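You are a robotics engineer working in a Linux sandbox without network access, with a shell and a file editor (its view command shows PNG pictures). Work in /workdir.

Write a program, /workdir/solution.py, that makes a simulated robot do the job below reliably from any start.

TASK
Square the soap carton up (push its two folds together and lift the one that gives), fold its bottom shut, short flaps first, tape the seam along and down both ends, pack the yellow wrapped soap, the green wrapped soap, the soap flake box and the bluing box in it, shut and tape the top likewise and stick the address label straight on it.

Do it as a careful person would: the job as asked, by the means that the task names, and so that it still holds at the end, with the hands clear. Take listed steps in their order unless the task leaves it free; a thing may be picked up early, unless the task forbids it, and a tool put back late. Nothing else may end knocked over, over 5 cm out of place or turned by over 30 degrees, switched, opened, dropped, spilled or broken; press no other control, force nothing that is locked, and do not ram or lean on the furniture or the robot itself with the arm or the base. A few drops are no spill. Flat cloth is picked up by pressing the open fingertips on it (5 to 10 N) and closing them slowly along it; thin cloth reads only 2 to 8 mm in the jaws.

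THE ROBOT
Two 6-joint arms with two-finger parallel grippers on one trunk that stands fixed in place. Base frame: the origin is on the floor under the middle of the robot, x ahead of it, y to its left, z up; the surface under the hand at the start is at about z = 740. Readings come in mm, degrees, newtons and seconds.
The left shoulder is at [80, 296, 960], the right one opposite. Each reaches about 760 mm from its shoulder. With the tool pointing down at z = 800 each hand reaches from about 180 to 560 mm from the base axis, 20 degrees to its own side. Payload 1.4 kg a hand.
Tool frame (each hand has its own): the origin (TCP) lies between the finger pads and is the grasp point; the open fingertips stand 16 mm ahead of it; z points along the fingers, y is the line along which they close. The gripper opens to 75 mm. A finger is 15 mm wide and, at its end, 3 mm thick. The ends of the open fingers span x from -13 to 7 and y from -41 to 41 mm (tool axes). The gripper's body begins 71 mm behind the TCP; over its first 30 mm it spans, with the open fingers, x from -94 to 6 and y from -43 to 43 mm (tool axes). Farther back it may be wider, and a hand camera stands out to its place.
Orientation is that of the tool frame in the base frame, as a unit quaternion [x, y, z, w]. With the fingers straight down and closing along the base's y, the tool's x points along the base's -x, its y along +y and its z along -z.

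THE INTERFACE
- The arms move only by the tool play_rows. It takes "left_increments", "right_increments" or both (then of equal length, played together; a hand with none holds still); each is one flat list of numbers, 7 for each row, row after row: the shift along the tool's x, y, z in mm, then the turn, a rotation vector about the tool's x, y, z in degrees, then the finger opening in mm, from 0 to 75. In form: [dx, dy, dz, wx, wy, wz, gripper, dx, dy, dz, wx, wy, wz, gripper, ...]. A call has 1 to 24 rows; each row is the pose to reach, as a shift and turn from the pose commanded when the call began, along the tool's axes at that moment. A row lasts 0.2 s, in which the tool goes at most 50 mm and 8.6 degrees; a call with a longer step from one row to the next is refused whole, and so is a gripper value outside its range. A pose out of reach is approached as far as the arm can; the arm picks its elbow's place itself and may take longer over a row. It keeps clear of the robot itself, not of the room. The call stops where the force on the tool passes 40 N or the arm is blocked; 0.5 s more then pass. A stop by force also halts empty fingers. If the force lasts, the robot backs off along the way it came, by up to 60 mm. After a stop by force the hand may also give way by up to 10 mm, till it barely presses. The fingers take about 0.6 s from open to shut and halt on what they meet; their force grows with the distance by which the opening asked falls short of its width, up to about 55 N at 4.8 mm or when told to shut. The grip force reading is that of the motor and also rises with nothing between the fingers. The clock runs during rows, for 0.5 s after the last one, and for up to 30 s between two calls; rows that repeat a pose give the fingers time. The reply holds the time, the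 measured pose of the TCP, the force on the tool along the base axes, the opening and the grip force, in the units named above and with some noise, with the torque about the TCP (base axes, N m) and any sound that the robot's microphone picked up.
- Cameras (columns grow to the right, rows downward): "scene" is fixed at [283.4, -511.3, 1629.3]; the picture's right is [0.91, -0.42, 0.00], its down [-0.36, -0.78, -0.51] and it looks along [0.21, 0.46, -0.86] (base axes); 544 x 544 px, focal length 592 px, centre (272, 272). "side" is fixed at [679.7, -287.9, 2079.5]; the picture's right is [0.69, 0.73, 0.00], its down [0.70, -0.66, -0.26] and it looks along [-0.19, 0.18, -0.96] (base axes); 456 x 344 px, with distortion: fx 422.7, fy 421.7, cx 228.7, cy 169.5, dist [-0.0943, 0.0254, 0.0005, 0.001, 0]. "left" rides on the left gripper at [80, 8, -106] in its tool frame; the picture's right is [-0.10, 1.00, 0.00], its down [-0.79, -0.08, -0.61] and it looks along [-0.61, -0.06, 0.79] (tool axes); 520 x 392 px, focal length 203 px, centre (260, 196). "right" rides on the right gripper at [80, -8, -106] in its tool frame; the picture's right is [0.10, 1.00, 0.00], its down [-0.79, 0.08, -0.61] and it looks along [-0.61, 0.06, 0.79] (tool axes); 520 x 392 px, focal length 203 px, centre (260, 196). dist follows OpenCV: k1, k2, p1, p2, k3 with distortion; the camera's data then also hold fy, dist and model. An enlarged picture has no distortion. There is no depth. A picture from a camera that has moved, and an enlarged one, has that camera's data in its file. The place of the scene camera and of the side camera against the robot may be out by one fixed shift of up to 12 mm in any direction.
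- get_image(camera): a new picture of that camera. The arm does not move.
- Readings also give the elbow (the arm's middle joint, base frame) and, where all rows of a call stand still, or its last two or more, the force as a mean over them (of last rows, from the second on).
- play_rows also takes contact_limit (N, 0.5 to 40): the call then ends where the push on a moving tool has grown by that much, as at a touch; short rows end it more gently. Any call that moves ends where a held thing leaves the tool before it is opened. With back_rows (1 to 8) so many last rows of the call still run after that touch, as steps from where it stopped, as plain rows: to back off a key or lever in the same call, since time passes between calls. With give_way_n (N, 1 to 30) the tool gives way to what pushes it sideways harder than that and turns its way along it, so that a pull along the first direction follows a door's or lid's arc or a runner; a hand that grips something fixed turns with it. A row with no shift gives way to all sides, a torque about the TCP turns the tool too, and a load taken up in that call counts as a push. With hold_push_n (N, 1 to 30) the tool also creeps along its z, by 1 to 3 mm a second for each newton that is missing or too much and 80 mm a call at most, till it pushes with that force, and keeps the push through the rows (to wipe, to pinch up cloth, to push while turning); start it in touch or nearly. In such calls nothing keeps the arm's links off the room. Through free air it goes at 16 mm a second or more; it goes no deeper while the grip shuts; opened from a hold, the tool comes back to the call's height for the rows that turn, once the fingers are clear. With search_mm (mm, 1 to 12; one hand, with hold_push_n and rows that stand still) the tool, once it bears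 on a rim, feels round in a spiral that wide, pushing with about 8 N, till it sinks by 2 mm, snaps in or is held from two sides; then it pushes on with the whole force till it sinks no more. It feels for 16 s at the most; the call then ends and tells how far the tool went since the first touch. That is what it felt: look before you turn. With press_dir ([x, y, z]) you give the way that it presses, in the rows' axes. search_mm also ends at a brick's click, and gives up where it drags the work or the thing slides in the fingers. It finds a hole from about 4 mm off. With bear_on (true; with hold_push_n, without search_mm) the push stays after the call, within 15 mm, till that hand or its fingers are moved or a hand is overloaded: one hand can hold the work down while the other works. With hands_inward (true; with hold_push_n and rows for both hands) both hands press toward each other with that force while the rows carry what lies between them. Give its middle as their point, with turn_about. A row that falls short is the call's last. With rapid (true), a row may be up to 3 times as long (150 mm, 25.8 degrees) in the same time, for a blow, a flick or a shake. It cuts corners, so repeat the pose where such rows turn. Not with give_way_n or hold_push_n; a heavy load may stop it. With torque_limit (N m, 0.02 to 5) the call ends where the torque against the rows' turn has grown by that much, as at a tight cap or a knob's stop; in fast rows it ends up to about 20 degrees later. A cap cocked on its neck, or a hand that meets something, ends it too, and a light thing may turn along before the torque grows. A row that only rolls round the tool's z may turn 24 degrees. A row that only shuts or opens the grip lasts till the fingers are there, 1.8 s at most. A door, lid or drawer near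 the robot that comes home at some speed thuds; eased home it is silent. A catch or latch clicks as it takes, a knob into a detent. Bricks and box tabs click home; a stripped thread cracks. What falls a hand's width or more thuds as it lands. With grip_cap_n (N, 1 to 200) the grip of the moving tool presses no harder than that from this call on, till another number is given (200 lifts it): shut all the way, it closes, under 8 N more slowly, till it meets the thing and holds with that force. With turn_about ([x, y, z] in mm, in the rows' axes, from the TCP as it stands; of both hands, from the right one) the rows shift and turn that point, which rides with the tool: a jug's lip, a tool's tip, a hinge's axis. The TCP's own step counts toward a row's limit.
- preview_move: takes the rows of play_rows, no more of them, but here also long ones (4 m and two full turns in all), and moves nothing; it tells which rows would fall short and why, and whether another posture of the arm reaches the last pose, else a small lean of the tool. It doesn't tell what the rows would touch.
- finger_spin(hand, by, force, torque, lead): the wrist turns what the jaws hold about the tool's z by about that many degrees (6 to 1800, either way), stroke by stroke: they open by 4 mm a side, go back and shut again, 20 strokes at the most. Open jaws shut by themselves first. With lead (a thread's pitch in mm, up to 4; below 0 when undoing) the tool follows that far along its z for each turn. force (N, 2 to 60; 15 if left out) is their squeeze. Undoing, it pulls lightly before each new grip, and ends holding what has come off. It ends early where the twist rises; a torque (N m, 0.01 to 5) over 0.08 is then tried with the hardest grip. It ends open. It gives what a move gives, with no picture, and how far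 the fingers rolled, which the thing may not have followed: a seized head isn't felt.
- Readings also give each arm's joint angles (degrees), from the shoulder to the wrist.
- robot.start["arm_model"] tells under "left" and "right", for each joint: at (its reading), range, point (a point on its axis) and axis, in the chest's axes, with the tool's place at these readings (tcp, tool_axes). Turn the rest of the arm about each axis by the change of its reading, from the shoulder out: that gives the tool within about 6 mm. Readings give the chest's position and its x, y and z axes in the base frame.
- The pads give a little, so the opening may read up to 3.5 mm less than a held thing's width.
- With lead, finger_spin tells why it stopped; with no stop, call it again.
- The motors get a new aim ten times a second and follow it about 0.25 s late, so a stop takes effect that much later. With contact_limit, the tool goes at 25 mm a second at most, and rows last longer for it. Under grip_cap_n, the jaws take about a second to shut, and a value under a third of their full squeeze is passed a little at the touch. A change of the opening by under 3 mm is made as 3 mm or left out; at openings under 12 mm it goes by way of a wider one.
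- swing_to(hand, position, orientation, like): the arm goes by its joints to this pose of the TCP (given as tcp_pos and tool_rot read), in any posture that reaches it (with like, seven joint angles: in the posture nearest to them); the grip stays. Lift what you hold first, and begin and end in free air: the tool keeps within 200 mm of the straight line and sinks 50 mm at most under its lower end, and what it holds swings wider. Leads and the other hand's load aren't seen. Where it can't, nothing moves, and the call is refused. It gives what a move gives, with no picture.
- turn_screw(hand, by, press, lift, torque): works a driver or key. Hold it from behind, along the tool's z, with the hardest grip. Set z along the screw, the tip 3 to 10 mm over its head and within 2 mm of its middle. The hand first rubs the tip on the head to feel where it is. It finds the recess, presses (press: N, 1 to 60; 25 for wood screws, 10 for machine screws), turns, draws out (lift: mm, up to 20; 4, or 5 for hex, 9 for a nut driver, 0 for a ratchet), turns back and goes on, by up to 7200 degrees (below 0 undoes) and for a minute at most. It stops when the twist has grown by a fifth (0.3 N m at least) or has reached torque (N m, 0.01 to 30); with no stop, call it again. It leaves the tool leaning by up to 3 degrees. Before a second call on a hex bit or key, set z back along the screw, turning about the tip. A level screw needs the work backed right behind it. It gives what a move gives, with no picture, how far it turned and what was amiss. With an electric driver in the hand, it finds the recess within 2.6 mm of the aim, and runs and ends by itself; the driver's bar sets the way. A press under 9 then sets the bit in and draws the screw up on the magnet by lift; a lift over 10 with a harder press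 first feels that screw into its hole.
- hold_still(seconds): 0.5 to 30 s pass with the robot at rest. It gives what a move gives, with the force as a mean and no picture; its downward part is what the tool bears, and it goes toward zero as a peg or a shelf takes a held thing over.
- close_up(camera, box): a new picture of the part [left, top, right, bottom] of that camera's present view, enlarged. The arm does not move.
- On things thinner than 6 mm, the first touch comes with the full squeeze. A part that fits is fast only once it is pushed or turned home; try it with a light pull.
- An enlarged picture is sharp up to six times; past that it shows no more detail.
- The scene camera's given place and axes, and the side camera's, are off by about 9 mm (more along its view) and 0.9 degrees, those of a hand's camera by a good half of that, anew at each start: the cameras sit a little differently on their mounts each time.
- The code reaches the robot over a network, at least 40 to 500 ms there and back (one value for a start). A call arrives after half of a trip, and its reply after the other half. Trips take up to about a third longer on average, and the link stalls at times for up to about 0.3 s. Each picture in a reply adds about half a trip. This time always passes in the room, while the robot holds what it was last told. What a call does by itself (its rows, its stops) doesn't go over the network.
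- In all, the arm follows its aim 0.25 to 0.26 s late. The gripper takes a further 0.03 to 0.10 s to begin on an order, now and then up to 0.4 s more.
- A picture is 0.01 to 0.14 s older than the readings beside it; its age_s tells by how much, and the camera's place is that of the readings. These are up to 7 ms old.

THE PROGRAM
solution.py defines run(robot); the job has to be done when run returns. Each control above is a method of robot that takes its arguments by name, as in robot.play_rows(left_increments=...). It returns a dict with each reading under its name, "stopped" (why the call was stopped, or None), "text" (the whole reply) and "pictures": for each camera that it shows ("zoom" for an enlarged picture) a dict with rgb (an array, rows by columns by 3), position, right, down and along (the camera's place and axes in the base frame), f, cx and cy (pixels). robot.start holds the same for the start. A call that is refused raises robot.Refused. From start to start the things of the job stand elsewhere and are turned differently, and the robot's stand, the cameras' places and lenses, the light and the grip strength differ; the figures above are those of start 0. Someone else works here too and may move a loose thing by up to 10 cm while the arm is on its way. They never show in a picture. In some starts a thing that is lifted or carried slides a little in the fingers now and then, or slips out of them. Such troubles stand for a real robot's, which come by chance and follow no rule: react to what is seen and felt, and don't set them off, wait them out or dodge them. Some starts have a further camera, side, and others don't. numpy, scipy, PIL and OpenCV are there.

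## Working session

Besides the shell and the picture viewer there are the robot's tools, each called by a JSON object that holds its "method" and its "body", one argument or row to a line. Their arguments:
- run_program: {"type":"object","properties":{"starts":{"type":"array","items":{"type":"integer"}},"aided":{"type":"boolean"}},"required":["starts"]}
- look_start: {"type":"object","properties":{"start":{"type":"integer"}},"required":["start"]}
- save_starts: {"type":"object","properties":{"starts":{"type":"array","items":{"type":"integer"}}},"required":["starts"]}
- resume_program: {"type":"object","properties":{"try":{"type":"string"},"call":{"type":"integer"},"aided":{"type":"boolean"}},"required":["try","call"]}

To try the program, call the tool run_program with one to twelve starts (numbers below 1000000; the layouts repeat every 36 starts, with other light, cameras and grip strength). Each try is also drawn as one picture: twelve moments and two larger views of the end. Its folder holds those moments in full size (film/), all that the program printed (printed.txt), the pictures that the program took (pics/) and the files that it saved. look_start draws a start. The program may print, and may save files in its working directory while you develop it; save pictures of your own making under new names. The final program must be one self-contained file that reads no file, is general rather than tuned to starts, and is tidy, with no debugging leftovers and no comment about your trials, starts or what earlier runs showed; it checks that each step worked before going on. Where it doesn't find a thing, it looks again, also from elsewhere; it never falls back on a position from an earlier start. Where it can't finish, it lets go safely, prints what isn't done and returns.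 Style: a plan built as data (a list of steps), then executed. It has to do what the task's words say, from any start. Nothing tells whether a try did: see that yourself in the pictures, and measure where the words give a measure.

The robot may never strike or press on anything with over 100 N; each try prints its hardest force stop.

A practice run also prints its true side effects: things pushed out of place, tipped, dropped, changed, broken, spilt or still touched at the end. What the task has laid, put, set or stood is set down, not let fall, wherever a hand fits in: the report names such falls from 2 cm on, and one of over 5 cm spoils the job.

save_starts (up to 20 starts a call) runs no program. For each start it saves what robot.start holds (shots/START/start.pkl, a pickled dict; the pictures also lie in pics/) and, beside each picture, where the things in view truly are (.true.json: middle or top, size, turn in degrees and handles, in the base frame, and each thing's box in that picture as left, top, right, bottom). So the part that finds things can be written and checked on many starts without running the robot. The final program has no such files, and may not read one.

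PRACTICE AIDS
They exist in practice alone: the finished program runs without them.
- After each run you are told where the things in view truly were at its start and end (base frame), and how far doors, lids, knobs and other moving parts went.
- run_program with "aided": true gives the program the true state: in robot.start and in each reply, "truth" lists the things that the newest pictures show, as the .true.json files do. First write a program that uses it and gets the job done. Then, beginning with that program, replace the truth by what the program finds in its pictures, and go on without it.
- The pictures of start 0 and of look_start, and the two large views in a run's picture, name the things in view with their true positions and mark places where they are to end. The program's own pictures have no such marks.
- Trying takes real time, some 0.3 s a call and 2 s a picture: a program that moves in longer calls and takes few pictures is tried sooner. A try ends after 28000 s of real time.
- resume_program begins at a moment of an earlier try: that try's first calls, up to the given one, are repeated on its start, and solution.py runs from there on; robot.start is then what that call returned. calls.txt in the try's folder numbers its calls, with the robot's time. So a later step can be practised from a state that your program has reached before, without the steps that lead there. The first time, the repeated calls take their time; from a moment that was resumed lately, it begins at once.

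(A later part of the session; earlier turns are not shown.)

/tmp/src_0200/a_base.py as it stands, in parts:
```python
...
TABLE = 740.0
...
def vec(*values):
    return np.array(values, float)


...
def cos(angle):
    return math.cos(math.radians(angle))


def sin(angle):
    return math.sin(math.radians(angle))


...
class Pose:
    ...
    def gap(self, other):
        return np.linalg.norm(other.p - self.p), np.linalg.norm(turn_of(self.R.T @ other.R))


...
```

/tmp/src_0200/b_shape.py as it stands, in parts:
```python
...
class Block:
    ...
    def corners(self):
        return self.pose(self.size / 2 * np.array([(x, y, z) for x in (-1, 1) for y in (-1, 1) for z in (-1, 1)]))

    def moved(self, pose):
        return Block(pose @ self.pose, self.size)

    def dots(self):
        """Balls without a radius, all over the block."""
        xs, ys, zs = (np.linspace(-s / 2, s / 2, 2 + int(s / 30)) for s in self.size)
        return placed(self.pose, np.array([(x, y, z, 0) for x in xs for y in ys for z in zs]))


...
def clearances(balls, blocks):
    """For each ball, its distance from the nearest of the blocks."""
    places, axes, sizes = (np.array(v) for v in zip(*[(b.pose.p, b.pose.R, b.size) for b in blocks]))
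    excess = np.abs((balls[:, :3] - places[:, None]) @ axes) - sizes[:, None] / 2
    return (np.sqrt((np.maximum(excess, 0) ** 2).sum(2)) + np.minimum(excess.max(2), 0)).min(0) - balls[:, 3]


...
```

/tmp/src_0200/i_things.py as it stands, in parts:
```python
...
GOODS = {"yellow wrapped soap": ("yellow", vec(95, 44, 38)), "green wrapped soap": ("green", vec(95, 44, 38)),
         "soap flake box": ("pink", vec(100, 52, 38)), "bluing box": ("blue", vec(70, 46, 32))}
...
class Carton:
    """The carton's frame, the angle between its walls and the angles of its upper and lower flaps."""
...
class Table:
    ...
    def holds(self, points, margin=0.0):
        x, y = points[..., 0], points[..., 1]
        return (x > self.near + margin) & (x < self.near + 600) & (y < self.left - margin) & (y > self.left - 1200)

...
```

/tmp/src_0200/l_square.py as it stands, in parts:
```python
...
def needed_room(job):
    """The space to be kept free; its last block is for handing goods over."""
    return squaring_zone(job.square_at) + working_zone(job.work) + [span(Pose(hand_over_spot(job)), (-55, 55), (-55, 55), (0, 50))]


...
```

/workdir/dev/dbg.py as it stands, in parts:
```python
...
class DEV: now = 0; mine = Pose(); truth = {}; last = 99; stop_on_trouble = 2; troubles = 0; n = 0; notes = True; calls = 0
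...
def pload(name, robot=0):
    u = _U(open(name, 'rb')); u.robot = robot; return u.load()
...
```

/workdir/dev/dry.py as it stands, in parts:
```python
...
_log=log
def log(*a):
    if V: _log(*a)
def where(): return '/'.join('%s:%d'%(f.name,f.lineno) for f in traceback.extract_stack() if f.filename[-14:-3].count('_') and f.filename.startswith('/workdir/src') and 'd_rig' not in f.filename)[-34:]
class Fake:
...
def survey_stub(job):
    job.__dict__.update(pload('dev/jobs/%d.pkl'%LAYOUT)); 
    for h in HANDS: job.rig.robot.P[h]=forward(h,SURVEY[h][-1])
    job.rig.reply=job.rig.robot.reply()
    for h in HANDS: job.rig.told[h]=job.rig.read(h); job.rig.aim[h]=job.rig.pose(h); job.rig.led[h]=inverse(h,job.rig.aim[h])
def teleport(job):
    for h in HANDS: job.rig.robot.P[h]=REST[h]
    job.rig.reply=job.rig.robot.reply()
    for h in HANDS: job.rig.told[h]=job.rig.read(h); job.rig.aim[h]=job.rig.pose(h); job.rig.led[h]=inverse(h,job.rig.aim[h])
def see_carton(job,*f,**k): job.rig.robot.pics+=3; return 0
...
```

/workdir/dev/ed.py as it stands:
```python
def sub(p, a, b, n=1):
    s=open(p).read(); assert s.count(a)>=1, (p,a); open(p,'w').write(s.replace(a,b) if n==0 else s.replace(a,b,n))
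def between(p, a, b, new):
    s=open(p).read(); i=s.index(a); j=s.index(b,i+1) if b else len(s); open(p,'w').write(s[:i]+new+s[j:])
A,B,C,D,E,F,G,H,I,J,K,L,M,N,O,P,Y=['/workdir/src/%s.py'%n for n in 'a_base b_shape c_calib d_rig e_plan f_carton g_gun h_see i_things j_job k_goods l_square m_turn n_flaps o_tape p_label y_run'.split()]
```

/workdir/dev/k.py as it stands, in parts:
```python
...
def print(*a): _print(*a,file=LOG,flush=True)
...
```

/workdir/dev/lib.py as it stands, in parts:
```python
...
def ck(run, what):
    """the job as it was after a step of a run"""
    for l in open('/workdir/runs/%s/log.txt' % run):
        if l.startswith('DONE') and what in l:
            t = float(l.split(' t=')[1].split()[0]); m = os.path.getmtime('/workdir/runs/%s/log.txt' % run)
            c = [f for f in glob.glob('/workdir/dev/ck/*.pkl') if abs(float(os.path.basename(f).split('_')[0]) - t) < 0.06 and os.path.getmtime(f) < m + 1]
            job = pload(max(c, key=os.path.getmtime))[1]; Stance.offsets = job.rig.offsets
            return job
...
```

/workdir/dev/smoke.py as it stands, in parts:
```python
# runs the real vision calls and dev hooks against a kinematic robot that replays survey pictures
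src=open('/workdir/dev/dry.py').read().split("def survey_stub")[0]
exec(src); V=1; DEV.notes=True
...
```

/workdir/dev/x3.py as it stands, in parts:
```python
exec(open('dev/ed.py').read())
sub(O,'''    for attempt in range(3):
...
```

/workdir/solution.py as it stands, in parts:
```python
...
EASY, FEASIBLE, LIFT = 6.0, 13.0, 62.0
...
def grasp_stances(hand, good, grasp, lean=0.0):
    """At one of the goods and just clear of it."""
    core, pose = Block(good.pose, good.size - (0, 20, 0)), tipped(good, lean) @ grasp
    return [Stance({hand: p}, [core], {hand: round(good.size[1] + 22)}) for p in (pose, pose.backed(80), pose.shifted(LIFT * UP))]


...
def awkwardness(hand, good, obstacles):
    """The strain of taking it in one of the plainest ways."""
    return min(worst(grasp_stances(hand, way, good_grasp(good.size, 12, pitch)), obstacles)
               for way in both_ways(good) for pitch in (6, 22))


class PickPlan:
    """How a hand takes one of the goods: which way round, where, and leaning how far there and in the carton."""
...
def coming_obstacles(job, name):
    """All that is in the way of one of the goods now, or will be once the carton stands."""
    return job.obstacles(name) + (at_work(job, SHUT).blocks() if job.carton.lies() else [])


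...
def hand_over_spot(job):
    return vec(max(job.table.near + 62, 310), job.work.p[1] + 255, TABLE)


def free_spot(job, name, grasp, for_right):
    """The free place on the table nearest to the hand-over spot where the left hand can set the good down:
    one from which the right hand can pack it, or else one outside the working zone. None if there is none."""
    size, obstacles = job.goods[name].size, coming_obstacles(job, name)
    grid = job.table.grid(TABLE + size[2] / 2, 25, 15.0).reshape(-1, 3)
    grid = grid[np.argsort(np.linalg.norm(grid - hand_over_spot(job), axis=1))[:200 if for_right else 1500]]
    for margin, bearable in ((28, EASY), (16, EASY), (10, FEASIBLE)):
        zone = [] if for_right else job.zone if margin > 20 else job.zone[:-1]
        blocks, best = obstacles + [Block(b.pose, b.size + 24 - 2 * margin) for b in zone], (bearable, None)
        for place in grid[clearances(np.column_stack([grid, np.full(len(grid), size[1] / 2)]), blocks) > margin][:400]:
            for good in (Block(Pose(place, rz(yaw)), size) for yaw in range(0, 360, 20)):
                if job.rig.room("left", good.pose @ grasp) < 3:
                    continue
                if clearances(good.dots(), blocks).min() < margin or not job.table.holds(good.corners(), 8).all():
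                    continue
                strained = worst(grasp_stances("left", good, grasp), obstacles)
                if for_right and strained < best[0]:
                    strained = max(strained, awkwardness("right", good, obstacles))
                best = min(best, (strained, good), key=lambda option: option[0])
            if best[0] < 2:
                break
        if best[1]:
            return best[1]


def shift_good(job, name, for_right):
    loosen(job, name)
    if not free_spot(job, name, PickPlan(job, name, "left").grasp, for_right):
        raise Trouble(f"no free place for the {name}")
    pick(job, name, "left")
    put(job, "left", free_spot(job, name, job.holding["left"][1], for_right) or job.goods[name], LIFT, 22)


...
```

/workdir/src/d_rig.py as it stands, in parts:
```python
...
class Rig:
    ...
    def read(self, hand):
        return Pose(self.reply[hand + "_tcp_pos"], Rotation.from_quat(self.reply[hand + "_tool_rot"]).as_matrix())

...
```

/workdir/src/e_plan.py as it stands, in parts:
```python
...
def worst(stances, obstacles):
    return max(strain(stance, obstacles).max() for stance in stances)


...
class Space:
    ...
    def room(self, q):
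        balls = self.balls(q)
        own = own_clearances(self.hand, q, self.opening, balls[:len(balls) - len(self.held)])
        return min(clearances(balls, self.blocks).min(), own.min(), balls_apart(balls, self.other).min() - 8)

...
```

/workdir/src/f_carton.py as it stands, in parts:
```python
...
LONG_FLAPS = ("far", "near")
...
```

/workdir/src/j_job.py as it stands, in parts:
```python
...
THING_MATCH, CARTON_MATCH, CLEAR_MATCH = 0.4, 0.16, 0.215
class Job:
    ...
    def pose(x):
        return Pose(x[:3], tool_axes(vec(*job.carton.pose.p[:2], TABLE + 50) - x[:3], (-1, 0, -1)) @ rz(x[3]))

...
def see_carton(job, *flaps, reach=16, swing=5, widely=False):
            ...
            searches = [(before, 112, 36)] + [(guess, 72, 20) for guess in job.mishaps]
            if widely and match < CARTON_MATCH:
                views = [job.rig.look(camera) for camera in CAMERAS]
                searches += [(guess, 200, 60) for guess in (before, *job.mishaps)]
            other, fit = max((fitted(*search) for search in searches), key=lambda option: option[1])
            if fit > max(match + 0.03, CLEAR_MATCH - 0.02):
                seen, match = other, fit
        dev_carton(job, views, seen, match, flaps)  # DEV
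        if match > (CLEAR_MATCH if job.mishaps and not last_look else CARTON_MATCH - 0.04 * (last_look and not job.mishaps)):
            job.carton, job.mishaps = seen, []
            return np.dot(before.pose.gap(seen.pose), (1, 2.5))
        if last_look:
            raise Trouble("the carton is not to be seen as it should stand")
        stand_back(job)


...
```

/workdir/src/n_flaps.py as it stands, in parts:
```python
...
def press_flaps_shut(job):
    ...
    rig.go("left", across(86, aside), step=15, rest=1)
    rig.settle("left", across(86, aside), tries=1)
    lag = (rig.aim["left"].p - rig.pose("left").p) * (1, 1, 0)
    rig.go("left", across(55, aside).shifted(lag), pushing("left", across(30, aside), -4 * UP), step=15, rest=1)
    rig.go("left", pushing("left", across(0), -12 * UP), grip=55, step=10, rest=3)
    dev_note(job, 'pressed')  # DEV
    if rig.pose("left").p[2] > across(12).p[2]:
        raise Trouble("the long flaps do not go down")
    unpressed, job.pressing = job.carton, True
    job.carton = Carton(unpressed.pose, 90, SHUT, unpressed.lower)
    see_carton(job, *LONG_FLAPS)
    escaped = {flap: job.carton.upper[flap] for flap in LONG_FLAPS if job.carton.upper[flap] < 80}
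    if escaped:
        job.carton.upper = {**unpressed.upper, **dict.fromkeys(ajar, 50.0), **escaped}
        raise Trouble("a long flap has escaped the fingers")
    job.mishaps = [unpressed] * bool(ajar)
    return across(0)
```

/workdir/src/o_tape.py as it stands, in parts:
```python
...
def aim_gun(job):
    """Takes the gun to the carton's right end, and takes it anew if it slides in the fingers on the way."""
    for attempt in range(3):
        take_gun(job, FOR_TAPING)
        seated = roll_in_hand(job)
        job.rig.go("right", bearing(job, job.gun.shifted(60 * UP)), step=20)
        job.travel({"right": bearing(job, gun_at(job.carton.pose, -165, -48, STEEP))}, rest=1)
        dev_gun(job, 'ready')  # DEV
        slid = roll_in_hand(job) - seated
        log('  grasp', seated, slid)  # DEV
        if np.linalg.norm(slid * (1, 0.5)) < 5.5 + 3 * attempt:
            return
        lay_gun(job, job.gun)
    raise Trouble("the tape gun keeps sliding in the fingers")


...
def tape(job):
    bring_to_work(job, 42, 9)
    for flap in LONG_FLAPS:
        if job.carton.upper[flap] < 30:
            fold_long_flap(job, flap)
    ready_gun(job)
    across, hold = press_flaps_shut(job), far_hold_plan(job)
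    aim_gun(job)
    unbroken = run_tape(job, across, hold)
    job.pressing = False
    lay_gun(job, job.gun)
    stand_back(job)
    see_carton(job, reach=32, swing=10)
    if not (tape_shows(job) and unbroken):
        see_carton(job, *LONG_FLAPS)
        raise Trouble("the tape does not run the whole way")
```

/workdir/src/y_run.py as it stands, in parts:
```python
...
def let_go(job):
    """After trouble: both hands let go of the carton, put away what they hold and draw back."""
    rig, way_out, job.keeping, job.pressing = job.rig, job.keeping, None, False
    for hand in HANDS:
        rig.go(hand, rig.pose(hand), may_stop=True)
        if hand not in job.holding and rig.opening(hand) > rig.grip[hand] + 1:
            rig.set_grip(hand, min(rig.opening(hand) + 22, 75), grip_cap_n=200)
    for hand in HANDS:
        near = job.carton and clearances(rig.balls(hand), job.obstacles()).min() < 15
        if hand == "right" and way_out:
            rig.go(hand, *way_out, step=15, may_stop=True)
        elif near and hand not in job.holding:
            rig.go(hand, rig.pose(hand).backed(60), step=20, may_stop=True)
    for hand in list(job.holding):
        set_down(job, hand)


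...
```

```bash
cd /workdir; W=200 dev/lg 080 187 "DONE 9" | grep -v "^ gun \|LAG" | head -32; echo; W=200 dev/lg 080 195 "DONE 10" | head -40
```

```text
DONE 9 fold the bottom's near long flap call 189 t=463.4 real 838 cpu 140
--- 10 tape the bottom
 shift gun [232 10 0 0 0 0 0] 0.0 [69.7 30 ]
 v0466_thing m=0.69 sr [547.8 -437.5 769 ] moved 6 0.4 red tape gun err [3.7 5.4 0 ] 0.4 tilt 0
 v0487_thing m=0.67 sr [537.9 -439 769 ] moved 3 0.9 red tape gun err [-0.5 2.1 0 ] -0.8 tilt 0
 v0498_carton m=0.23 slr [413.2 -173.5 876.5] 33.4 moved 3 0.3 {'far': 42, 'near': 43} err [-0.2 -1.2 0.5] 0.1 TRUE [413.5 -172.3 876 ] yaw 33.2 top [0 0 -100] walls 89.9 {'bb': 43, 'fb': 42, 'lb': 10
 pressed l t=510 p [366.2 -93.7 942 ] err [31.2 -39.7 63.6] [-11.8 -9.7 -0 ] F [0.8 0.7 15.8] op 54.4 room 45
 pressed r t=510 p [463.7 -557.1 836.1] err [-0.2 1.4 -2.6] [0.4 0.3 -0.1] F [2.1 -0.6 -1.6] op 51.8 room 21
 pressed TRUE [413.6 -171.6 876 ] yaw 33.2 top [0 0 -100] walls 89.8 {'bb': 90, 'fb': 91, 'lb': 103, 'rb': 103}
 weak 0.11
 v0510_carton m=0.11 slr [416.2 -172.2 876.5] 32.4 moved 3 1.0 {'far': 90, 'near': 90} err [2.6 -0.7 0.5] -0.8 TRUE [413.6 -171.6 876 ] yaw 33.2 top [0 0 -100] walls 89.8 {'bb': 90, 'fb': 91, 'lb': 10
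TROUBLE tape the bottom the carton is not to be seen as it should stand [('tape', 2618), ('press_flaps_shut', 2362), ('see_carton', 1451)]
 l t=510 p [366.2 -93.7 942 ] err [31.2 -39.7 63.6] [-11.8 -9.7 -0 ] F [0.8 0.7 15.8] op 54.4 room 45
 r t=510 p [463.7 -557.1 836.1] err [-0.2 1.4 -2.6] [0.4 0.3 -0.1] F [2.1 -0.6 -1.6] op 51.8 room 21
 weak 0.14
 v0528_carton m=0.14 slr [407.5 -162.5 876.5] 31.4 moved 12 2.0 err [-0.5 0.3 0.5] -1.4 TRUE [408 -162.8 876 ] yaw 32.7 top [0 0 -100] walls 87.7 {'bb': 53, 'fb': 54, 'lb': 103, 'rb': 103}
 weak 0.14
 v0548_carton m=0.14 slr [407.5 -162.5 876.5] 31.4 moved 12 2.0 err [-0.5 0.3 0.5] -1.4 TRUE [408 -162.8 876 ] yaw 32.7 top [0 0 -100] walls 87.7 {'bb': 53, 'fb': 54, 'lb': 103, 'rb': 103}
 weak 0.15
 v0570_carton m=0.15 slr [406.8 -164 876.5] 31.7 moved 2 0.3 err [-1.2 -1.2 0.5] -1.1 TRUE [408 -162.8 876 ] yaw 32.7 top [0 0 -100] walls 87.7 {'bb': 53, 'fb': 54, 'lb': 103, 'rb': 103}
 weak 0.14
 v0580_carton m=0.14 slr [407.5 -161.8 876.5] 31.4 moved 1 0.0 err [-0.5 1 0.5] -1.4 TRUE [408 -162.8 876 ] yaw 32.7 top [0 0 -100] walls 87.7 {'bb': 53, 'fb': 54, 'lb': 103, 'rb': 103}
 pressed l t=599 p [356.6 -81.2 942.6] err [27.3 -37.3 62.4] [-11.3 -8.7 0.1] F [0.1 1 17.5] op 54.4 room 46
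 pressed r t=599 p [253.7 -354 951.9] err [-1.3 1 -0.1] [-0 0.1 0.1] F [-0.6 1 -0.6] op 51.8 room 13
 pressed TRUE [408 -161.8 876 ] yaw 32.7 top [0 0 -100] walls 87.7 {'bb': 90, 'bt': 1, 'fb': 91, 'lb': 103, 'rb': 103}
 weak 0.21
 v0598_carton m=0.21 slr [407.5 -159.5 876.5] 32.0 moved 2 0.6 {'far': 90, 'near': 90} err [-0.5 2.3 0.5] -0.8 TRUE [408 -161.8 876 ] yaw 32.7 top [0 0 -100] walls 87.7 {'bb': 90, 'bt': 1, 'fb': 91, '
 far hold [85.9 57.1 44 -50.2] 0.5
 v0615_thing m=0.85 sr [537.9 -435.3 769 ] moved 4 0.9 red tape gun err [0 5.6 0 ] 0.1 tilt 0
 grasp [-0.8 2.2] [-0.8 -2.2]
 v0719_carton m=0.23 slr [412.5 -161.8 876.5] 34.0 moved 5 2.0 err [1 2 0.5] 0.0 TRUE [411.5 -163.8 876 ] yaw 34.0 top [0 0 -100] walls 87.8 {'bb': 90, 'fb': 90, 'ft': 1, 'lb': 103, 'rb': 103}
 tape s [54 54 55 56 65 63 60 61 71 69 -99 -99] l [24 33 44 45 48 50 41 24 -99 -99 88 88] r [-99 -99 -99 -99 -99 -99 -99 -99 -99 -99 -99 -99]

DONE 10 tape the bottom call 266 t=498.0 real 876 cpu 101
--- 11 turn it upright
 pinch left [52.6 37.6 -18.2] 0.2
 pinch right [57.3 46.1 -18 ] 0.2
 v0507_carton m=0.32 slr [415.8 -176.5 876.5] 33.8 moved 1 0.0 err [-0.2 -2.2 0.5] -0.6 TRUE [416 -174.3 876 ] yaw 34.4 top [0 0 -100] walls 89.3 {'bb': 91, 'fb': 91, 'ft': 1, 'lb': 103, 'rb': 102}
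STOP ['stops so far: 1', 'stopped in row 11 (left hand): the arm was blocked; the commanded pose is now the measured one']
 LAG l 69 F 0.6 pinch_evenly
TROUBLE turn it upright stopped: stopped in row 11 (left hand): the arm was blocked; the commanded pose is now the measured one [('turn_upright', 2149), ('carry', 2089), ('pinch_evenly', 2057), ('both
 l t=515 p [319.9 -72.8 849 ] err [0 0 0] [0 0 0] F [0.3 -0.3 -0.4] op 0.0 room 23
 r t=515 p [474.6 -303.7 850.1] err [0 0 0] [0 0 0] F [-0.7 -0.4 -0.9] op 0.0 room 30
 v0529_carton m=0.39 slr [416.5 -177.2 876.5] 33.8 moved 1 0.0 err [0.3 -1.9 0.5] -0.6 TRUE [416.2 -175.3 876 ] yaw 34.4 top [0 0 -100] walls 89.3 {'bb': 91, 'fb': 91, 'lb': 103, 'rb': 102}
 pinch left [52.6 37.6 -18.2] 0.2
 pinch right [57.3 46.1 -18 ] 0.2
 v0540_carton m=0.32 slr [416.5 -178 876.5] 33.8 moved 1 0.0 err [0.5 -2.7 0.5] -0.6 TRUE [416 -175.3 876 ] yaw 34.4 top [0 0 -100] walls 89.3 {'bb': 91, 'fb': 91, 'lb': 103, 'rb': 102}
 LAG l 62 F 6.7 pinch_evenly
 misses [-1.6 0 0.2] [1.4 -0 2.3]
 LAG l 62 F 7.1 pinch_evenly
 misses [-0.6 -0 -0.5] [0.7 0 -1 ]
 pinched l t=552 p [322.4 -79 852 ] err [-14 30.3 -38.2] [9.9 4 -0.4] F [-3.7 6 0.2] op 0.0 room 22
 pinched r t=552 p [469.9 -300.6 851.6] err [19.3 -23.6 -13.5] [-5.2 -6 -0.8] F [4.7 -6.4 -1.2] op 0.0 room 24
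 pinched TRUE [416.1 -176.9 877 ] yaw 35.2 top [0 0 -100] walls 89.4 {'bb': 90, 'fb': 91, 'lb': 102, 'rb': 102}
 LAG l 56 F 7.1 carry
 carry l t=556 p [336.9 -67.4 926.8] err [-13.1 26.1 -39.6] [9.2 4.3 -0.6] F [-4.4 4.8 -2.9] op 0.0 room 23
 carry r t=556 p [490.1 -285.4 933.1] err [19 -22.6 -10.5] [-4.6 -5.8 -0.5] F [1.9 -4 -2.1] op 0.0 room 9
 carry TRUE [413.7 -179.3 864 ] yaw 35.1 top [-34 -20 92] walls 89.3 {'fb': 91, 'lb': 102, 'rb': 98}
 carry l t=559 p [292.9 -97.8 910 ] err [-12 27.5 -35.2] [10 3.2 -1 ] F [-4.1 4.8 1.4] op 0.0 room 15
 carry r t=559 p [444.1 -318 909.1] err [18.4 -22.1 -14.4] [-4.6 -6.3 0.3] F [6.9 -6.7 -1 ] op 0.0 room 9
 carry TRUE [374.4 -207.2 839.7] yaw 37.1 top [-50 -33 80] walls 89.4 {'fb': 91, 'lb': 102, 'rb': 98}
 carry l t=564 p [361.8 -59.8 852.6] err [-6.8 27.1 -25.4] [7.5 2.4 1.5] F [-5.4 9.7 2.5] op 0.0 room 26
 carry r t=564 p [516.5 -276.4 851.1] err [32.5 -25.8 3.3] [-4.4 -10 -0.6] F [9.2 -6.4 2.3] op 0.0 room 26
 carry TRUE [419.7 -185.6 792 ] yaw 38.5 top [0 0 100] walls 89.4 {'fb': 91, 'lb': 101, 'rb': 98}
 v0575_carton m=0.34 slr [412.2 -184.5 792.2] 38.2 moved 11 3.2 err [-0.2 -1.9 0.2] 0.1 TRUE [412.5 -182.6 792 ] yaw 38.1 top [0 0 100] walls 89.3 {'bb': 90, 'rb': 98}
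DONE 11 turn it upright call 308 t=578.6 real 989 cpu 115
--- 12 pack the yellow wrapped soap
 v0578_carton m=0.34 slr [413 -184.5 792.2] 38.5 moved 1 0.3 err [0.5 -1.9 0.2] 0.4 TRUE [412.5 -182.6 792 ] yaw 38.1 top [0 0 100] walls 89.3 {'bb': 90, 'rb': 98}
 v0590_thing m=0.83 sr [309.5 184.8 759 ] moved 4 0.0 wrapped soap err [0.8 0.3 0 ] -0.4 tilt 0
 v0607_carton m=0.27 slr [412.2 -186 792.2] 38.2 moved 2 0.3 err [-0.2 -3.4 0.2] 0.1 TRUE [412.5 -182.6 792 ] yaw 38.1 top [0 0 100] walls 89.3 {'fb': 91, 'rb': 98}
 above l t=618 p [329.3 323.5 995.6] err [-0.4 -0.1 -0.7] [-0.2 0.4 0.1] F [-0.2 0.9 0.2] op 0.0 room 16
 above r t=618 p [450.1 -174.1 789.1] err [-5.1 -2.1 -4.1] [-0.8 1 -0.2] F [0.6 -0.8 -1 ] op 44.3 room 54
 put l t=620 p [329.3 323.6 995.6] err [-0.5 -0 -0.7] [-0.2 0.4 0.1] F [0.3 0.8 1.6] op 0.0 room 16
```

```bash
cd /workdir; grep -h "LAG" runs/07[58]*/log.txt runs/080*/log.txt | awk '{k=$2" "$6; n[k]++; if($3>m[k]) m[k]=$3; if($3>64){h[k]++; if(!(k in f)||$5<f[k]) f[k]=$5}} END{for(k in n) print k,n[k],"max",m[k],">64:",h[k],"minF",f[k]}'; grep -A1 "blocked" runs/07[5-9]*/log.txt runs/080*/log.txt | grep -v TROUBLE | cut -c1-220 | head -40; grep -h "LAG l .* pinch_evenly\|LAG l .* carry" runs/07[58]*/log.txt runs/080*/log.txt | awk '$3>62{printf "%s/%s ",$3,$5}'
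```

```text
l slide 15 max 72 >64: 4 minF 5.7
r run_tape 2 max 81 >64: 1 minF 2.4
l fold_long_flap 4 max 81 >64: 4 minF 23.2
l carry 32 max 58 >64:  minF 
l run_tape 396 max 107 >64: 293 minF 8.7
l press 58 max 104 >64: 55 minF 8.8
l square_up 39 max 73 >64: 33 minF 22.9
l work_fingers 1 max 60 >64:  minF 
r travel 2 max 416 >64: 2 minF 6.0
r square_up 35 max 124 >64: 35 minF 16.4
r slide 31 max 71 >64: 10 minF 6.4
l draw_near 54 max 99 >64: 29 minF 1.1
l pinch_evenly 46 max 69 >64: 2 minF 0.6
l press_flaps_shut 53 max 104 >64: 53 minF 13.7
runs/075_start134/log.txt:STOP ['heard: snap', 'stops so far: 1', 'stopped in row 14 (right hand): the arm was blocked; the commanded pose is now the measured one']
runs/075_start134/log.txt-   LAG r 81 F 2.4 run_tape
--
runs/078_start146/log.txt:STOP ['stops so far: 1', 'stopped in row 11 (left hand): the arm was blocked; the commanded pose is now the measured one']
runs/078_start146/log.txt-   LAG l 68 F 0.9 pinch_evenly
runs/078_start146/log.txt-   l t=620 p [314.3 -79.7 846.8] err [0. 0. 0.] [0. 0. 0.] F [-0.4 -0.8  0. ] op 0.0 room 24
--
runs/078_start146/log.txt:STOP ['stops so far: 2', 'stopped in row 5 (left hand): the arm was blocked (arm near the other arm); the commanded pose is now the measured one']
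runs/078_start146/log.txt-   l t=1050 p [329.9 325.  997.3] err [0. 0. 0.] [0. 0. 0.] F [-0.5  0.5 -1. ] op 72.8 room 16
--
runs/078_start173/log.txt:STOP ['stops so far: 1', 'stopped in row 24 (left hand): the arm was blocked (hand on something outside); the commanded pose is now the measured one']
runs/078_start173/log.txt-   LAG l 99 F 1.1 draw_near
runs/078_start173/log.txt-   l t=150 p [ 347.  -189.   769.7] err [0. 0. 0.] [0. 0. 0.] F [ 0.1 -1.   0.5] op 0.0 room 16
--
runs/080_start195/log.txt:STOP ['stops so far: 1', 'stopped in row 11 (left hand): the arm was blocked; the commanded pose is now the measured one']
runs/080_start195/log.txt-   LAG l 69 F 0.6 pinch_evenly
runs/080_start195/log.txt-   l t=515 p [319.9 -72.8 849. ] err [0. 0. 0.] [0. 0. 0.] F [ 0.3 -0.3 -0.4] op 0.0 room 23
64/7.4 68/0.9 63/6.0 63/6.7 63/10.0 69/0.6 
```

```bash
cd /workdir; W=160 dev/lg 080 189 "DONE 19" | grep -v "LAG" | head -28; W=180 dev/lg 080 194 "DONE 13" | grep -v "LAG\|above\|put " | head -32
```

```text
DONE 19 fold the top's near long flap call 515 t=927.4 real 1410 cpu 189
--- 20 tape the top
 v0933_carton m=0.27 slr [422.2 -187.2 792.2] 36.1 moved 0 0.0 {'far': 39, 'near': 36} err [0.6 -1 0.2] 0.7 TRUE [421.6 -186.3 792 ] yaw 35.5 top [0 0 100] wall
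 pressed l t=943 p [369.4 -115.9 860.2] err [36.9 -50.7 66.3] [-12.8 -10.1 -0.4] F [0.4 -1.4 15.7] op 54.1 room 57
 pressed r t=943 p [501.8 -314.6 910.7] err [0 -0.1 -1.4] [-0 0.2 -0.3] F [1.2 -0.9 -1 ] op 0.0 room 8
 pressed TRUE [422.1 -186 792 ] yaw 35.1 top [0 0 100] walls 88.5 {'bt': 90, 'fb': 90, 'ft': 90, 'lb': 98, 'lt': 105, 'rt': 90}
 v0943_carton m=0.33 slr [422.2 -187.2 792.2] 36.5 moved 0 0.3 {'far': 90, 'near': 90} err [0.1 -1.2 0.2] 1.3 TRUE [422.1 -186 792 ] yaw 35.1 top [0 0 100] wall
 far hold [60 40 42 -60] 0.0
 v0951_thing m=0.88 sr [496.5 -577.2 769 ] moved 2 0.5 red tape gun err [-2.9 -1.1 0 ] -0.2 tilt 0
 gun ready t=972 [-0 -166.5 -48.2] op 22.0 rrrrrrrrrrs gun err [0.1 -4 5.2] TRUE [422.2 -186.1 792 ] yaw 35.1
 grasp [3 3.8] [2.8 -8.2]
 gun wall t=977 [-0.2 -134.7 -56.2] op 22.0 rrrrrrrrrrsr 
 gun over t=981 [-2.3 -97.2 16.4] op 22.0 rr 
 gun down t=984 [3.2 -107 14.7] op 22.0 rr 
 gun mid t=986 [5.1 -28 14.8] op 22.0 rr gun err [0.1 -4.3 2.4] TRUE [421.8 -186.1 792 ] yaw 35.1
 gun end t=1002 [-1.3 104.3 17 ] op 22.0 rrsrrrrr 
 gun drop t=1004 [-2.7 152.4 -1.7] op 22.0 rrsrrrrrr 
 gun off t=1006 [1.6 141.4 -9.3] op 22.0 rrsrrrrrr 
 gun wall2 t=1008 [-2.1 133.4 -5.6] op 22.0 rrsrrrrrr 
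 gun half t=1009 [1.7 133.4 -34.1] op 22.0 rrsrrrrrrr 
 gun bottom t=1011 [2.3 133.8 -53.1] op 22.0 rrsrrrrrrrsr gun err [1 -3.6 6.6] TRUE [422.3 -186.2 792 ] yaw 35.1
 gun c0 t=1012 [4.6 148.3 -54.7] op 22.0 rrsrrrrrrrsr gun err [0.8 -0.2 6.6] TRUE [422.3 -186.2 792 ] yaw 35.1
 gun c1 t=1014 [1.1 162.6 -49.8] op 22.0 rrsrrrrrrrsr gun err [1.9 -3.9 7.8] TRUE [422.3 -186.2 792 ] yaw 35.1
 gun c2 t=1016 [-0.4 161.6 -49.9] op 22.0 rrsrrrrrrrsr gun err [1.3 -3.8 6.6] TRUE [422.2 -186.1 792 ] yaw 35.1
 gun cut t=1020 [-1 60.4 68 ] op 22.0 rrsrrrrrrrsrs gun err [-0.8 -6.1 5.2] TRUE [422.2 -186.1 792 ] yaw 35.1
 v1042_carton m=0.29 slr [423.8 -188.8 792.2] 36.1 moved 2 0.3 err [1.6 -2.5 0.2] 1.0 TRUE [422.1 -186.3 792 ] yaw 35.1 top [0 0 100] walls 88.5 {'bb': 90, 'bt'
 tape s [15 -1 1 29 -99 -99 -99 -99 -99 -99 -99 -99] l [14 0 -1 31 30 30 30 23 -99 -99 73 60] r [11 -1 1 23 27 19 18 24 -99 -99 -99 -99]
 v1042_carton m=0.29 slr [423.8 -188.8 792.2] 36.5 moved 0 0.3 {'far': 90, 'near': 90} err [1.6 -2.5 0.2] 1.3 TRUE [422.1 -186.3 792 ] yaw 35.1 top [0 0 100] wa
DONE 13 pack the green wrapped soap call 427 t=833.1 real 1433 cpu 258
--- 14 pack the soap flake box
 v0839_thing m=0.56 sl [369 264 766] moved 4 0.8 soap flake box err [2.2 -1.9 0 ] 1.2 tilt 90
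 v0866_carton m=0.22 slr [437.8 -181 792.2] 33.3 moved 2 0.6 err [2.1 -3.6 0.2] -0.5 TRUE [435.7 -177.4 792 ] yaw 33.8 top [0 0 100] walls 87.8 {'bb': 90, 'lb': 98}
 v0875_thing m=0.71 sr [382.5 73.2 766 ] moved 1 0.0 soap flake box err [3 0.6 0 ] -0.0 tilt 90
 weak 0.20
 v0890_carton m=0.20 slr [437 -181 792.2] 34.5 moved 1 1.2 err [1.3 -3.6 0.2] 0.6 TRUE [435.7 -177.4 792 ] yaw 33.8 top [0 0 100] walls 87.8 {'fb': 90, 'rb': 90}
 v0909_thing m=0.65 sr [477.5 -179.2 811 ] moved 2 0.8 soap flake box err [1.3 -2.1 0 ] 0.5 tilt 90
DONE 14 pack the soap flake box call 471 t=912.0 real 1545 cpu 275
--- 15 pack the bluing box
 v0921_thing m=0.84 sl [554 93 763] moved 4 2.5 bluing box err [1.1 -3.6 0 ] -0.3 tilt 90
 v0947_carton m=0.22 slr [436.2 -181.8 792.2] 33.9 moved 1 0.6 err [0.6 -4.3 0.2] 0.1 TRUE [435.7 -177.4 792 ] yaw 33.8 top [0 0 100] walls 87.8 {'fb': 90, 'lb': 98}
 v0956_thing m=0.79 sr [384 74 763] moved 2 2.5 bluing box err [2.5 -0.6 0 ] -3.5 tilt 90
 weak 0.20
 v0973_carton m=0.20 slr [437.8 -179 792.2] 33.9 moved 3 0.0 err [2.1 -1.6 0.2] 0.1 TRUE [435.7 -177.4 792 ] yaw 33.8 top [0 0 100] walls 87.8 {'bb': 90, 'rb': 90}
 v0992_thing m=0.76 sr [419.5 -218.2 808 ] moved 1 4.8 bluing box err [2 -2.1 0 ] 3.6 tilt 90
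DONE 15 pack the bluing box call 523 t=994.6 real 1656 cpu 292
--- 16 set the packed carton in its place
DONE 16 set the packed carton in its place call 524 t=995.8 real 1656 cpu 292
--- 17 fold the top's short flaps
 crease left [0 25 0 0 15 0 5.4 -0.8 0.2 -37.3] 0.4
 keep [-13.7 -11.7 -90.3 -11.2 -26.9 -73.8 -7.1] 1.2
 v1000_carton m=0.23 slr [434.8 -179 792.2] 35.3 moved 3 1.5 err [-0.9 -1.6 0.2] 1.5 TRUE [435.7 -177.4 792 ] yaw 33.8 top [0 0 100] walls 87.8 {'lb': 98, 'rb': 90}
 131 l t=1007 p [340 -107.6 819.9] err [13.7 -19.6 14 ] [-5.1 -3.6 0.6] F [-4.7 3.9 1.3] op 74.9 room 13
 131 r t=1007 p [505.3 -294.3 906.4] err [1.9 -0.5 -5.6] [-0.2 0.2 -0.2] F [4.9 -0.4 0.6] op 0.0 room 17
 131 TRUE [434.7 -177.4 792 ] yaw 33.8 top [0 0 100] walls 87.8 {'bb': 90, 'fb': 90, 'lb': 98, 'lt': 131, 'rt': 1}
 kept at -1.5 0.7
 kept l t=1017 p [341.1 -108.9 824.2] err [2.1 -1.3 5.2] [-0.5 -0.4 0.5] F [-1.1 1.3 0.8] op 7.5 room 16
 kept r t=1017 p [482.7 -265.5 855.7] err [-2.9 12.9 30.4] [3.2 0.4 -1 ] F [-5.8 3.3 7.7] op 0.0 room 17
 kept TRUE [439.3 -182.2 792 ] yaw 33.8 top [0 0 100] walls 87.8 {'lb': 98, 'lt': 172, 'rb': 90, 'rt': 88}
 pinched l t=1017 p [341.1 -108.9 824.2] err [2.1 -1.3 5.2] [-0.5 -0.4 0.5] F [-1.1 1.3 0.8] op 7.5 room 16
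 pinched r t=1017 p [482.7 -265.5 855.7] err [-2.9 12.9 30.4] [3.2 0.4 -1 ] F [-5.8 3.3 7.7] op 0.0 room 17
```

```bash
cd /workdir; cat > /tmp/e.py <<'E'
exec(open('dev/ed.py').read())
between(K,'def free_spot(','def shift_good(','''def free_spot(job, name, grasp, for_right):
    """The free place on the table nearest to the hand-over spot where the left hand can set the good down:
    one from which the right hand can pack it, or else one outside the working zone. None if there is none."""
    size, obstacles = job.goods[name].size, coming_obstacles(job, name)
    for margin, bearable, step in ((28, EASY, 15.0), (16, EASY, 15.0), (10, FEASIBLE, 15.0), (6, FEASIBLE, 7.0)):
        grid = job.table.grid(TABLE + size[2] / 2, 25, step).reshape(-1, 3)
        far = np.linalg.norm(grid - hand_over_spot(job), axis=1)
        grid = grid[np.argsort(far)[:(far < (140 if for_right else 430)).sum()]]
        zone = [] if for_right else job.zone if margin > 20 else job.zone[:-1]
        blocks, best = obstacles + [Block(b.pose, b.size + 24 - 2 * margin) for b in zone], (bearable, None)
        for place in grid[clearances(np.column_stack([grid, np.full(len(grid), size[1] / 2)]), blocks) > margin][:400]:
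            for good in (Block(Pose(place, rz(yaw)), size) for yaw in range(0, 360, 20 if step > 10 else 10)):
                if job.rig.room("left", good.pose @ grasp) < 3:
                    continue
                if clearances(good.dots(), blocks).min() < margin or not job.table.holds(good.corners(), min(margin - 6, 8)).all():
                    continue
                strained = worst(grasp_stances("left", good, grasp), obstacles)
                if for_right and strained < best[0]:
                    strained = max(strained, awkwardness("right", good, obstacles))
                best = min(best, (strained, good), key=lambda option: option[0])
            if best[0] < 2:
                break
        if best[1]:
            log('   spot', name[:6], margin, best[1].pose.p, round(best[0], 1))  # DEV
            return best[1]


''')
sub(O,'< 5.5 + 3 * attempt','< 4 + 3 * attempt')
sub(N,'''    unpressed, job.pressing = job.carton, True
''','''    unpressed, job.pressing = job.carton, True
''')
sub(N,'''    job.mishaps = [unpressed] * bool(ajar)
    return across(0)
''','''    return across(0)


def end_pressing(job):
    """Without the left hand on them, the long flaps may spring back to half open."""
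    if job.pressing:
        job.mishaps = [Carton(job.carton.pose, 90, {**job.carton.upper, **dict.fromkeys(LONG_FLAPS, 52.0)}, job.carton.lower)]
    job.pressing = False
''')
sub(O,'    job.pressing = False\n','    end_pressing(job)\n')
sub(Y,'''    rig, way_out, job.keeping, job.pressing = job.rig, job.keeping, None, False
''','''    rig, way_out, job.keeping = job.rig, job.keeping, None
    end_pressing(job)
''')
sub(J,'''        if match > (CLEAR_MATCH if job.mishaps and not last_look else CARTON_MATCH - 0.04 * (last_look and not job.mishaps)):
            job.carton, job.mishaps = seen, []
            return np.dot(before.pose.gap(seen.pose), (1, 2.5))
''','''        off = np.dot(before.pose.gap(seen.pose), (1, 2.5))
        if job.mishaps:
            least = CARTON_MATCH if last_look else CLEAR_MATCH
        else:
            least = CARTON_MATCH - last_look * (0.07 if off < 8 else 0.04)
        if match > least:
            job.carton, job.mishaps = seen, []
            return off
''')
E
python3 /tmp/e.py; python3 - <<'E'
s=open('/workdir/dev/dry.py').read()
s=s.replace("""    job.__dict__.update(pload('dev/jobs/%d.pkl'%LAYOUT)); 
""","""    job.__dict__.update(pload('dev/jobs/%d.pkl'%LAYOUT)); 
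    if os.environ.get('R'):
        rnd=np.random.default_rng(int(os.environ['R'])*100+LAYOUT); name=list(GOODS)[rnd.integers(4)]
        for _ in range(200):
            a=rnd.uniform(0,360); g=job.goods[name]; g=Block(Pose(g.pose.p+rnd.uniform(40,100)*vec(cos(a),sin(a),0),rz(rnd.uniform(-25,25))@g.pose.R),g.size)
            if clearances(g.dots(),job.obstacles(name)).min()>8 and job.table.holds(g.corners(),5).all(): job.goods[name]=g; break
        job.table.near+=rnd.choice([-5,0,5]); job.table.left+=rnd.choice([-5,0,5])
""")
s=s.replace("def log(*a):\n    if V: _log(*a)","def log(*a):\n    if V: _log(*a)\n    if a[0]=='   spot' and a[2]<11: MOVES.append('(%s %d)'%(a[1][0],a[2]))")
open('/workdir/dev/dry.py','w').write(s)
E
export OMP_NUM_THREADS=1 OPENBLAS_NUM_THREADS=1; python3 - <<'E'
exec(open('/workdir/dev/lib.py').read())
for L in range(36):
    j=pload('dev/jobs/%d.pkl'%L); print(L,j['table'].near,j['table'].left,j['feeder'].p[:2].round(),end=' | ')
print()
job=ck('080_start184','draw the flat'); job.zone=needed_room(job); n='soap flake box'; job.goods[n]=job.goods[n].moved(Pose((-68,68,0)))
t=time.time(); print(free_spot(job,n,PickPlan(job,n,'left').grasp,False), time.time()-t)
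E
```

```text
0 207.5 452.5 [553. 198.] | 1 237.5 347.5 [623.  64.] | 2 232.5 307.5 [620.  58.] | 3 227.5 297.5 [575.  97.] | 4 287.5 257.5 [549. 109.] | 5 287.5 452.5 [651. 235.] | 6 252.5 257.5 [600.  -0.] | 7 222.5 452.5 [629. 188.] | 8 277.5 402.5 [644. 123.] | 9 252.5 352.5 [612.  68.] | 10 252.5 347.5 [626. 100.] | 11 292.5 307.5 [660. -14.] | 12 247.5 317.5 [586.  84.] | 13 297.5 407.5 [705.  77.] | 14 327.5 342.5 [683.  80.] | 15 242.5 407.5 [587. 151.] | 16 297.5 352.5 [600.  54.] | 17 237.5 297.5 [613. -33.] | 18 287.5 342.5 [654.  66.] | 19 292.5 257.5 [680. -45.] | 20 287.5 352.5 [643.  89.] | 21 227.5 402.5 [563. 162.] | 22 302.5 417.5 [664. 160.] | 23 277.5 252.5 [652. -27.] | 24 282.5 387.5 [665.  62.] | 25 342.5 367.5 [693. 120.] | 26 227.5 292.5 [569.  83.] | 27 242.5 347.5 [596.  84.] | 28 207.5 347.5 [602.  44.] | 29 202.5 302.5 [570.   0.] | 30 192.5 257.5 [560. -46.] | 31 247.5 307.5 [630.  59.] | 32 252.5 297.5 [634.  29.] | 33 167.5 302.5 [502. 123.] | 34 282.5 292.5 [652.  68.] | 35 282.5 352.5 [663. 134.] | 
   plan soap f left [  9.5  20.9 -11.   -6.8] 4.7
   spot soap f 6 [319.5  84.5 759. ] 12.0
<__main__.Block object at 0x7f831ad2f650> 8.304460287094116
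```

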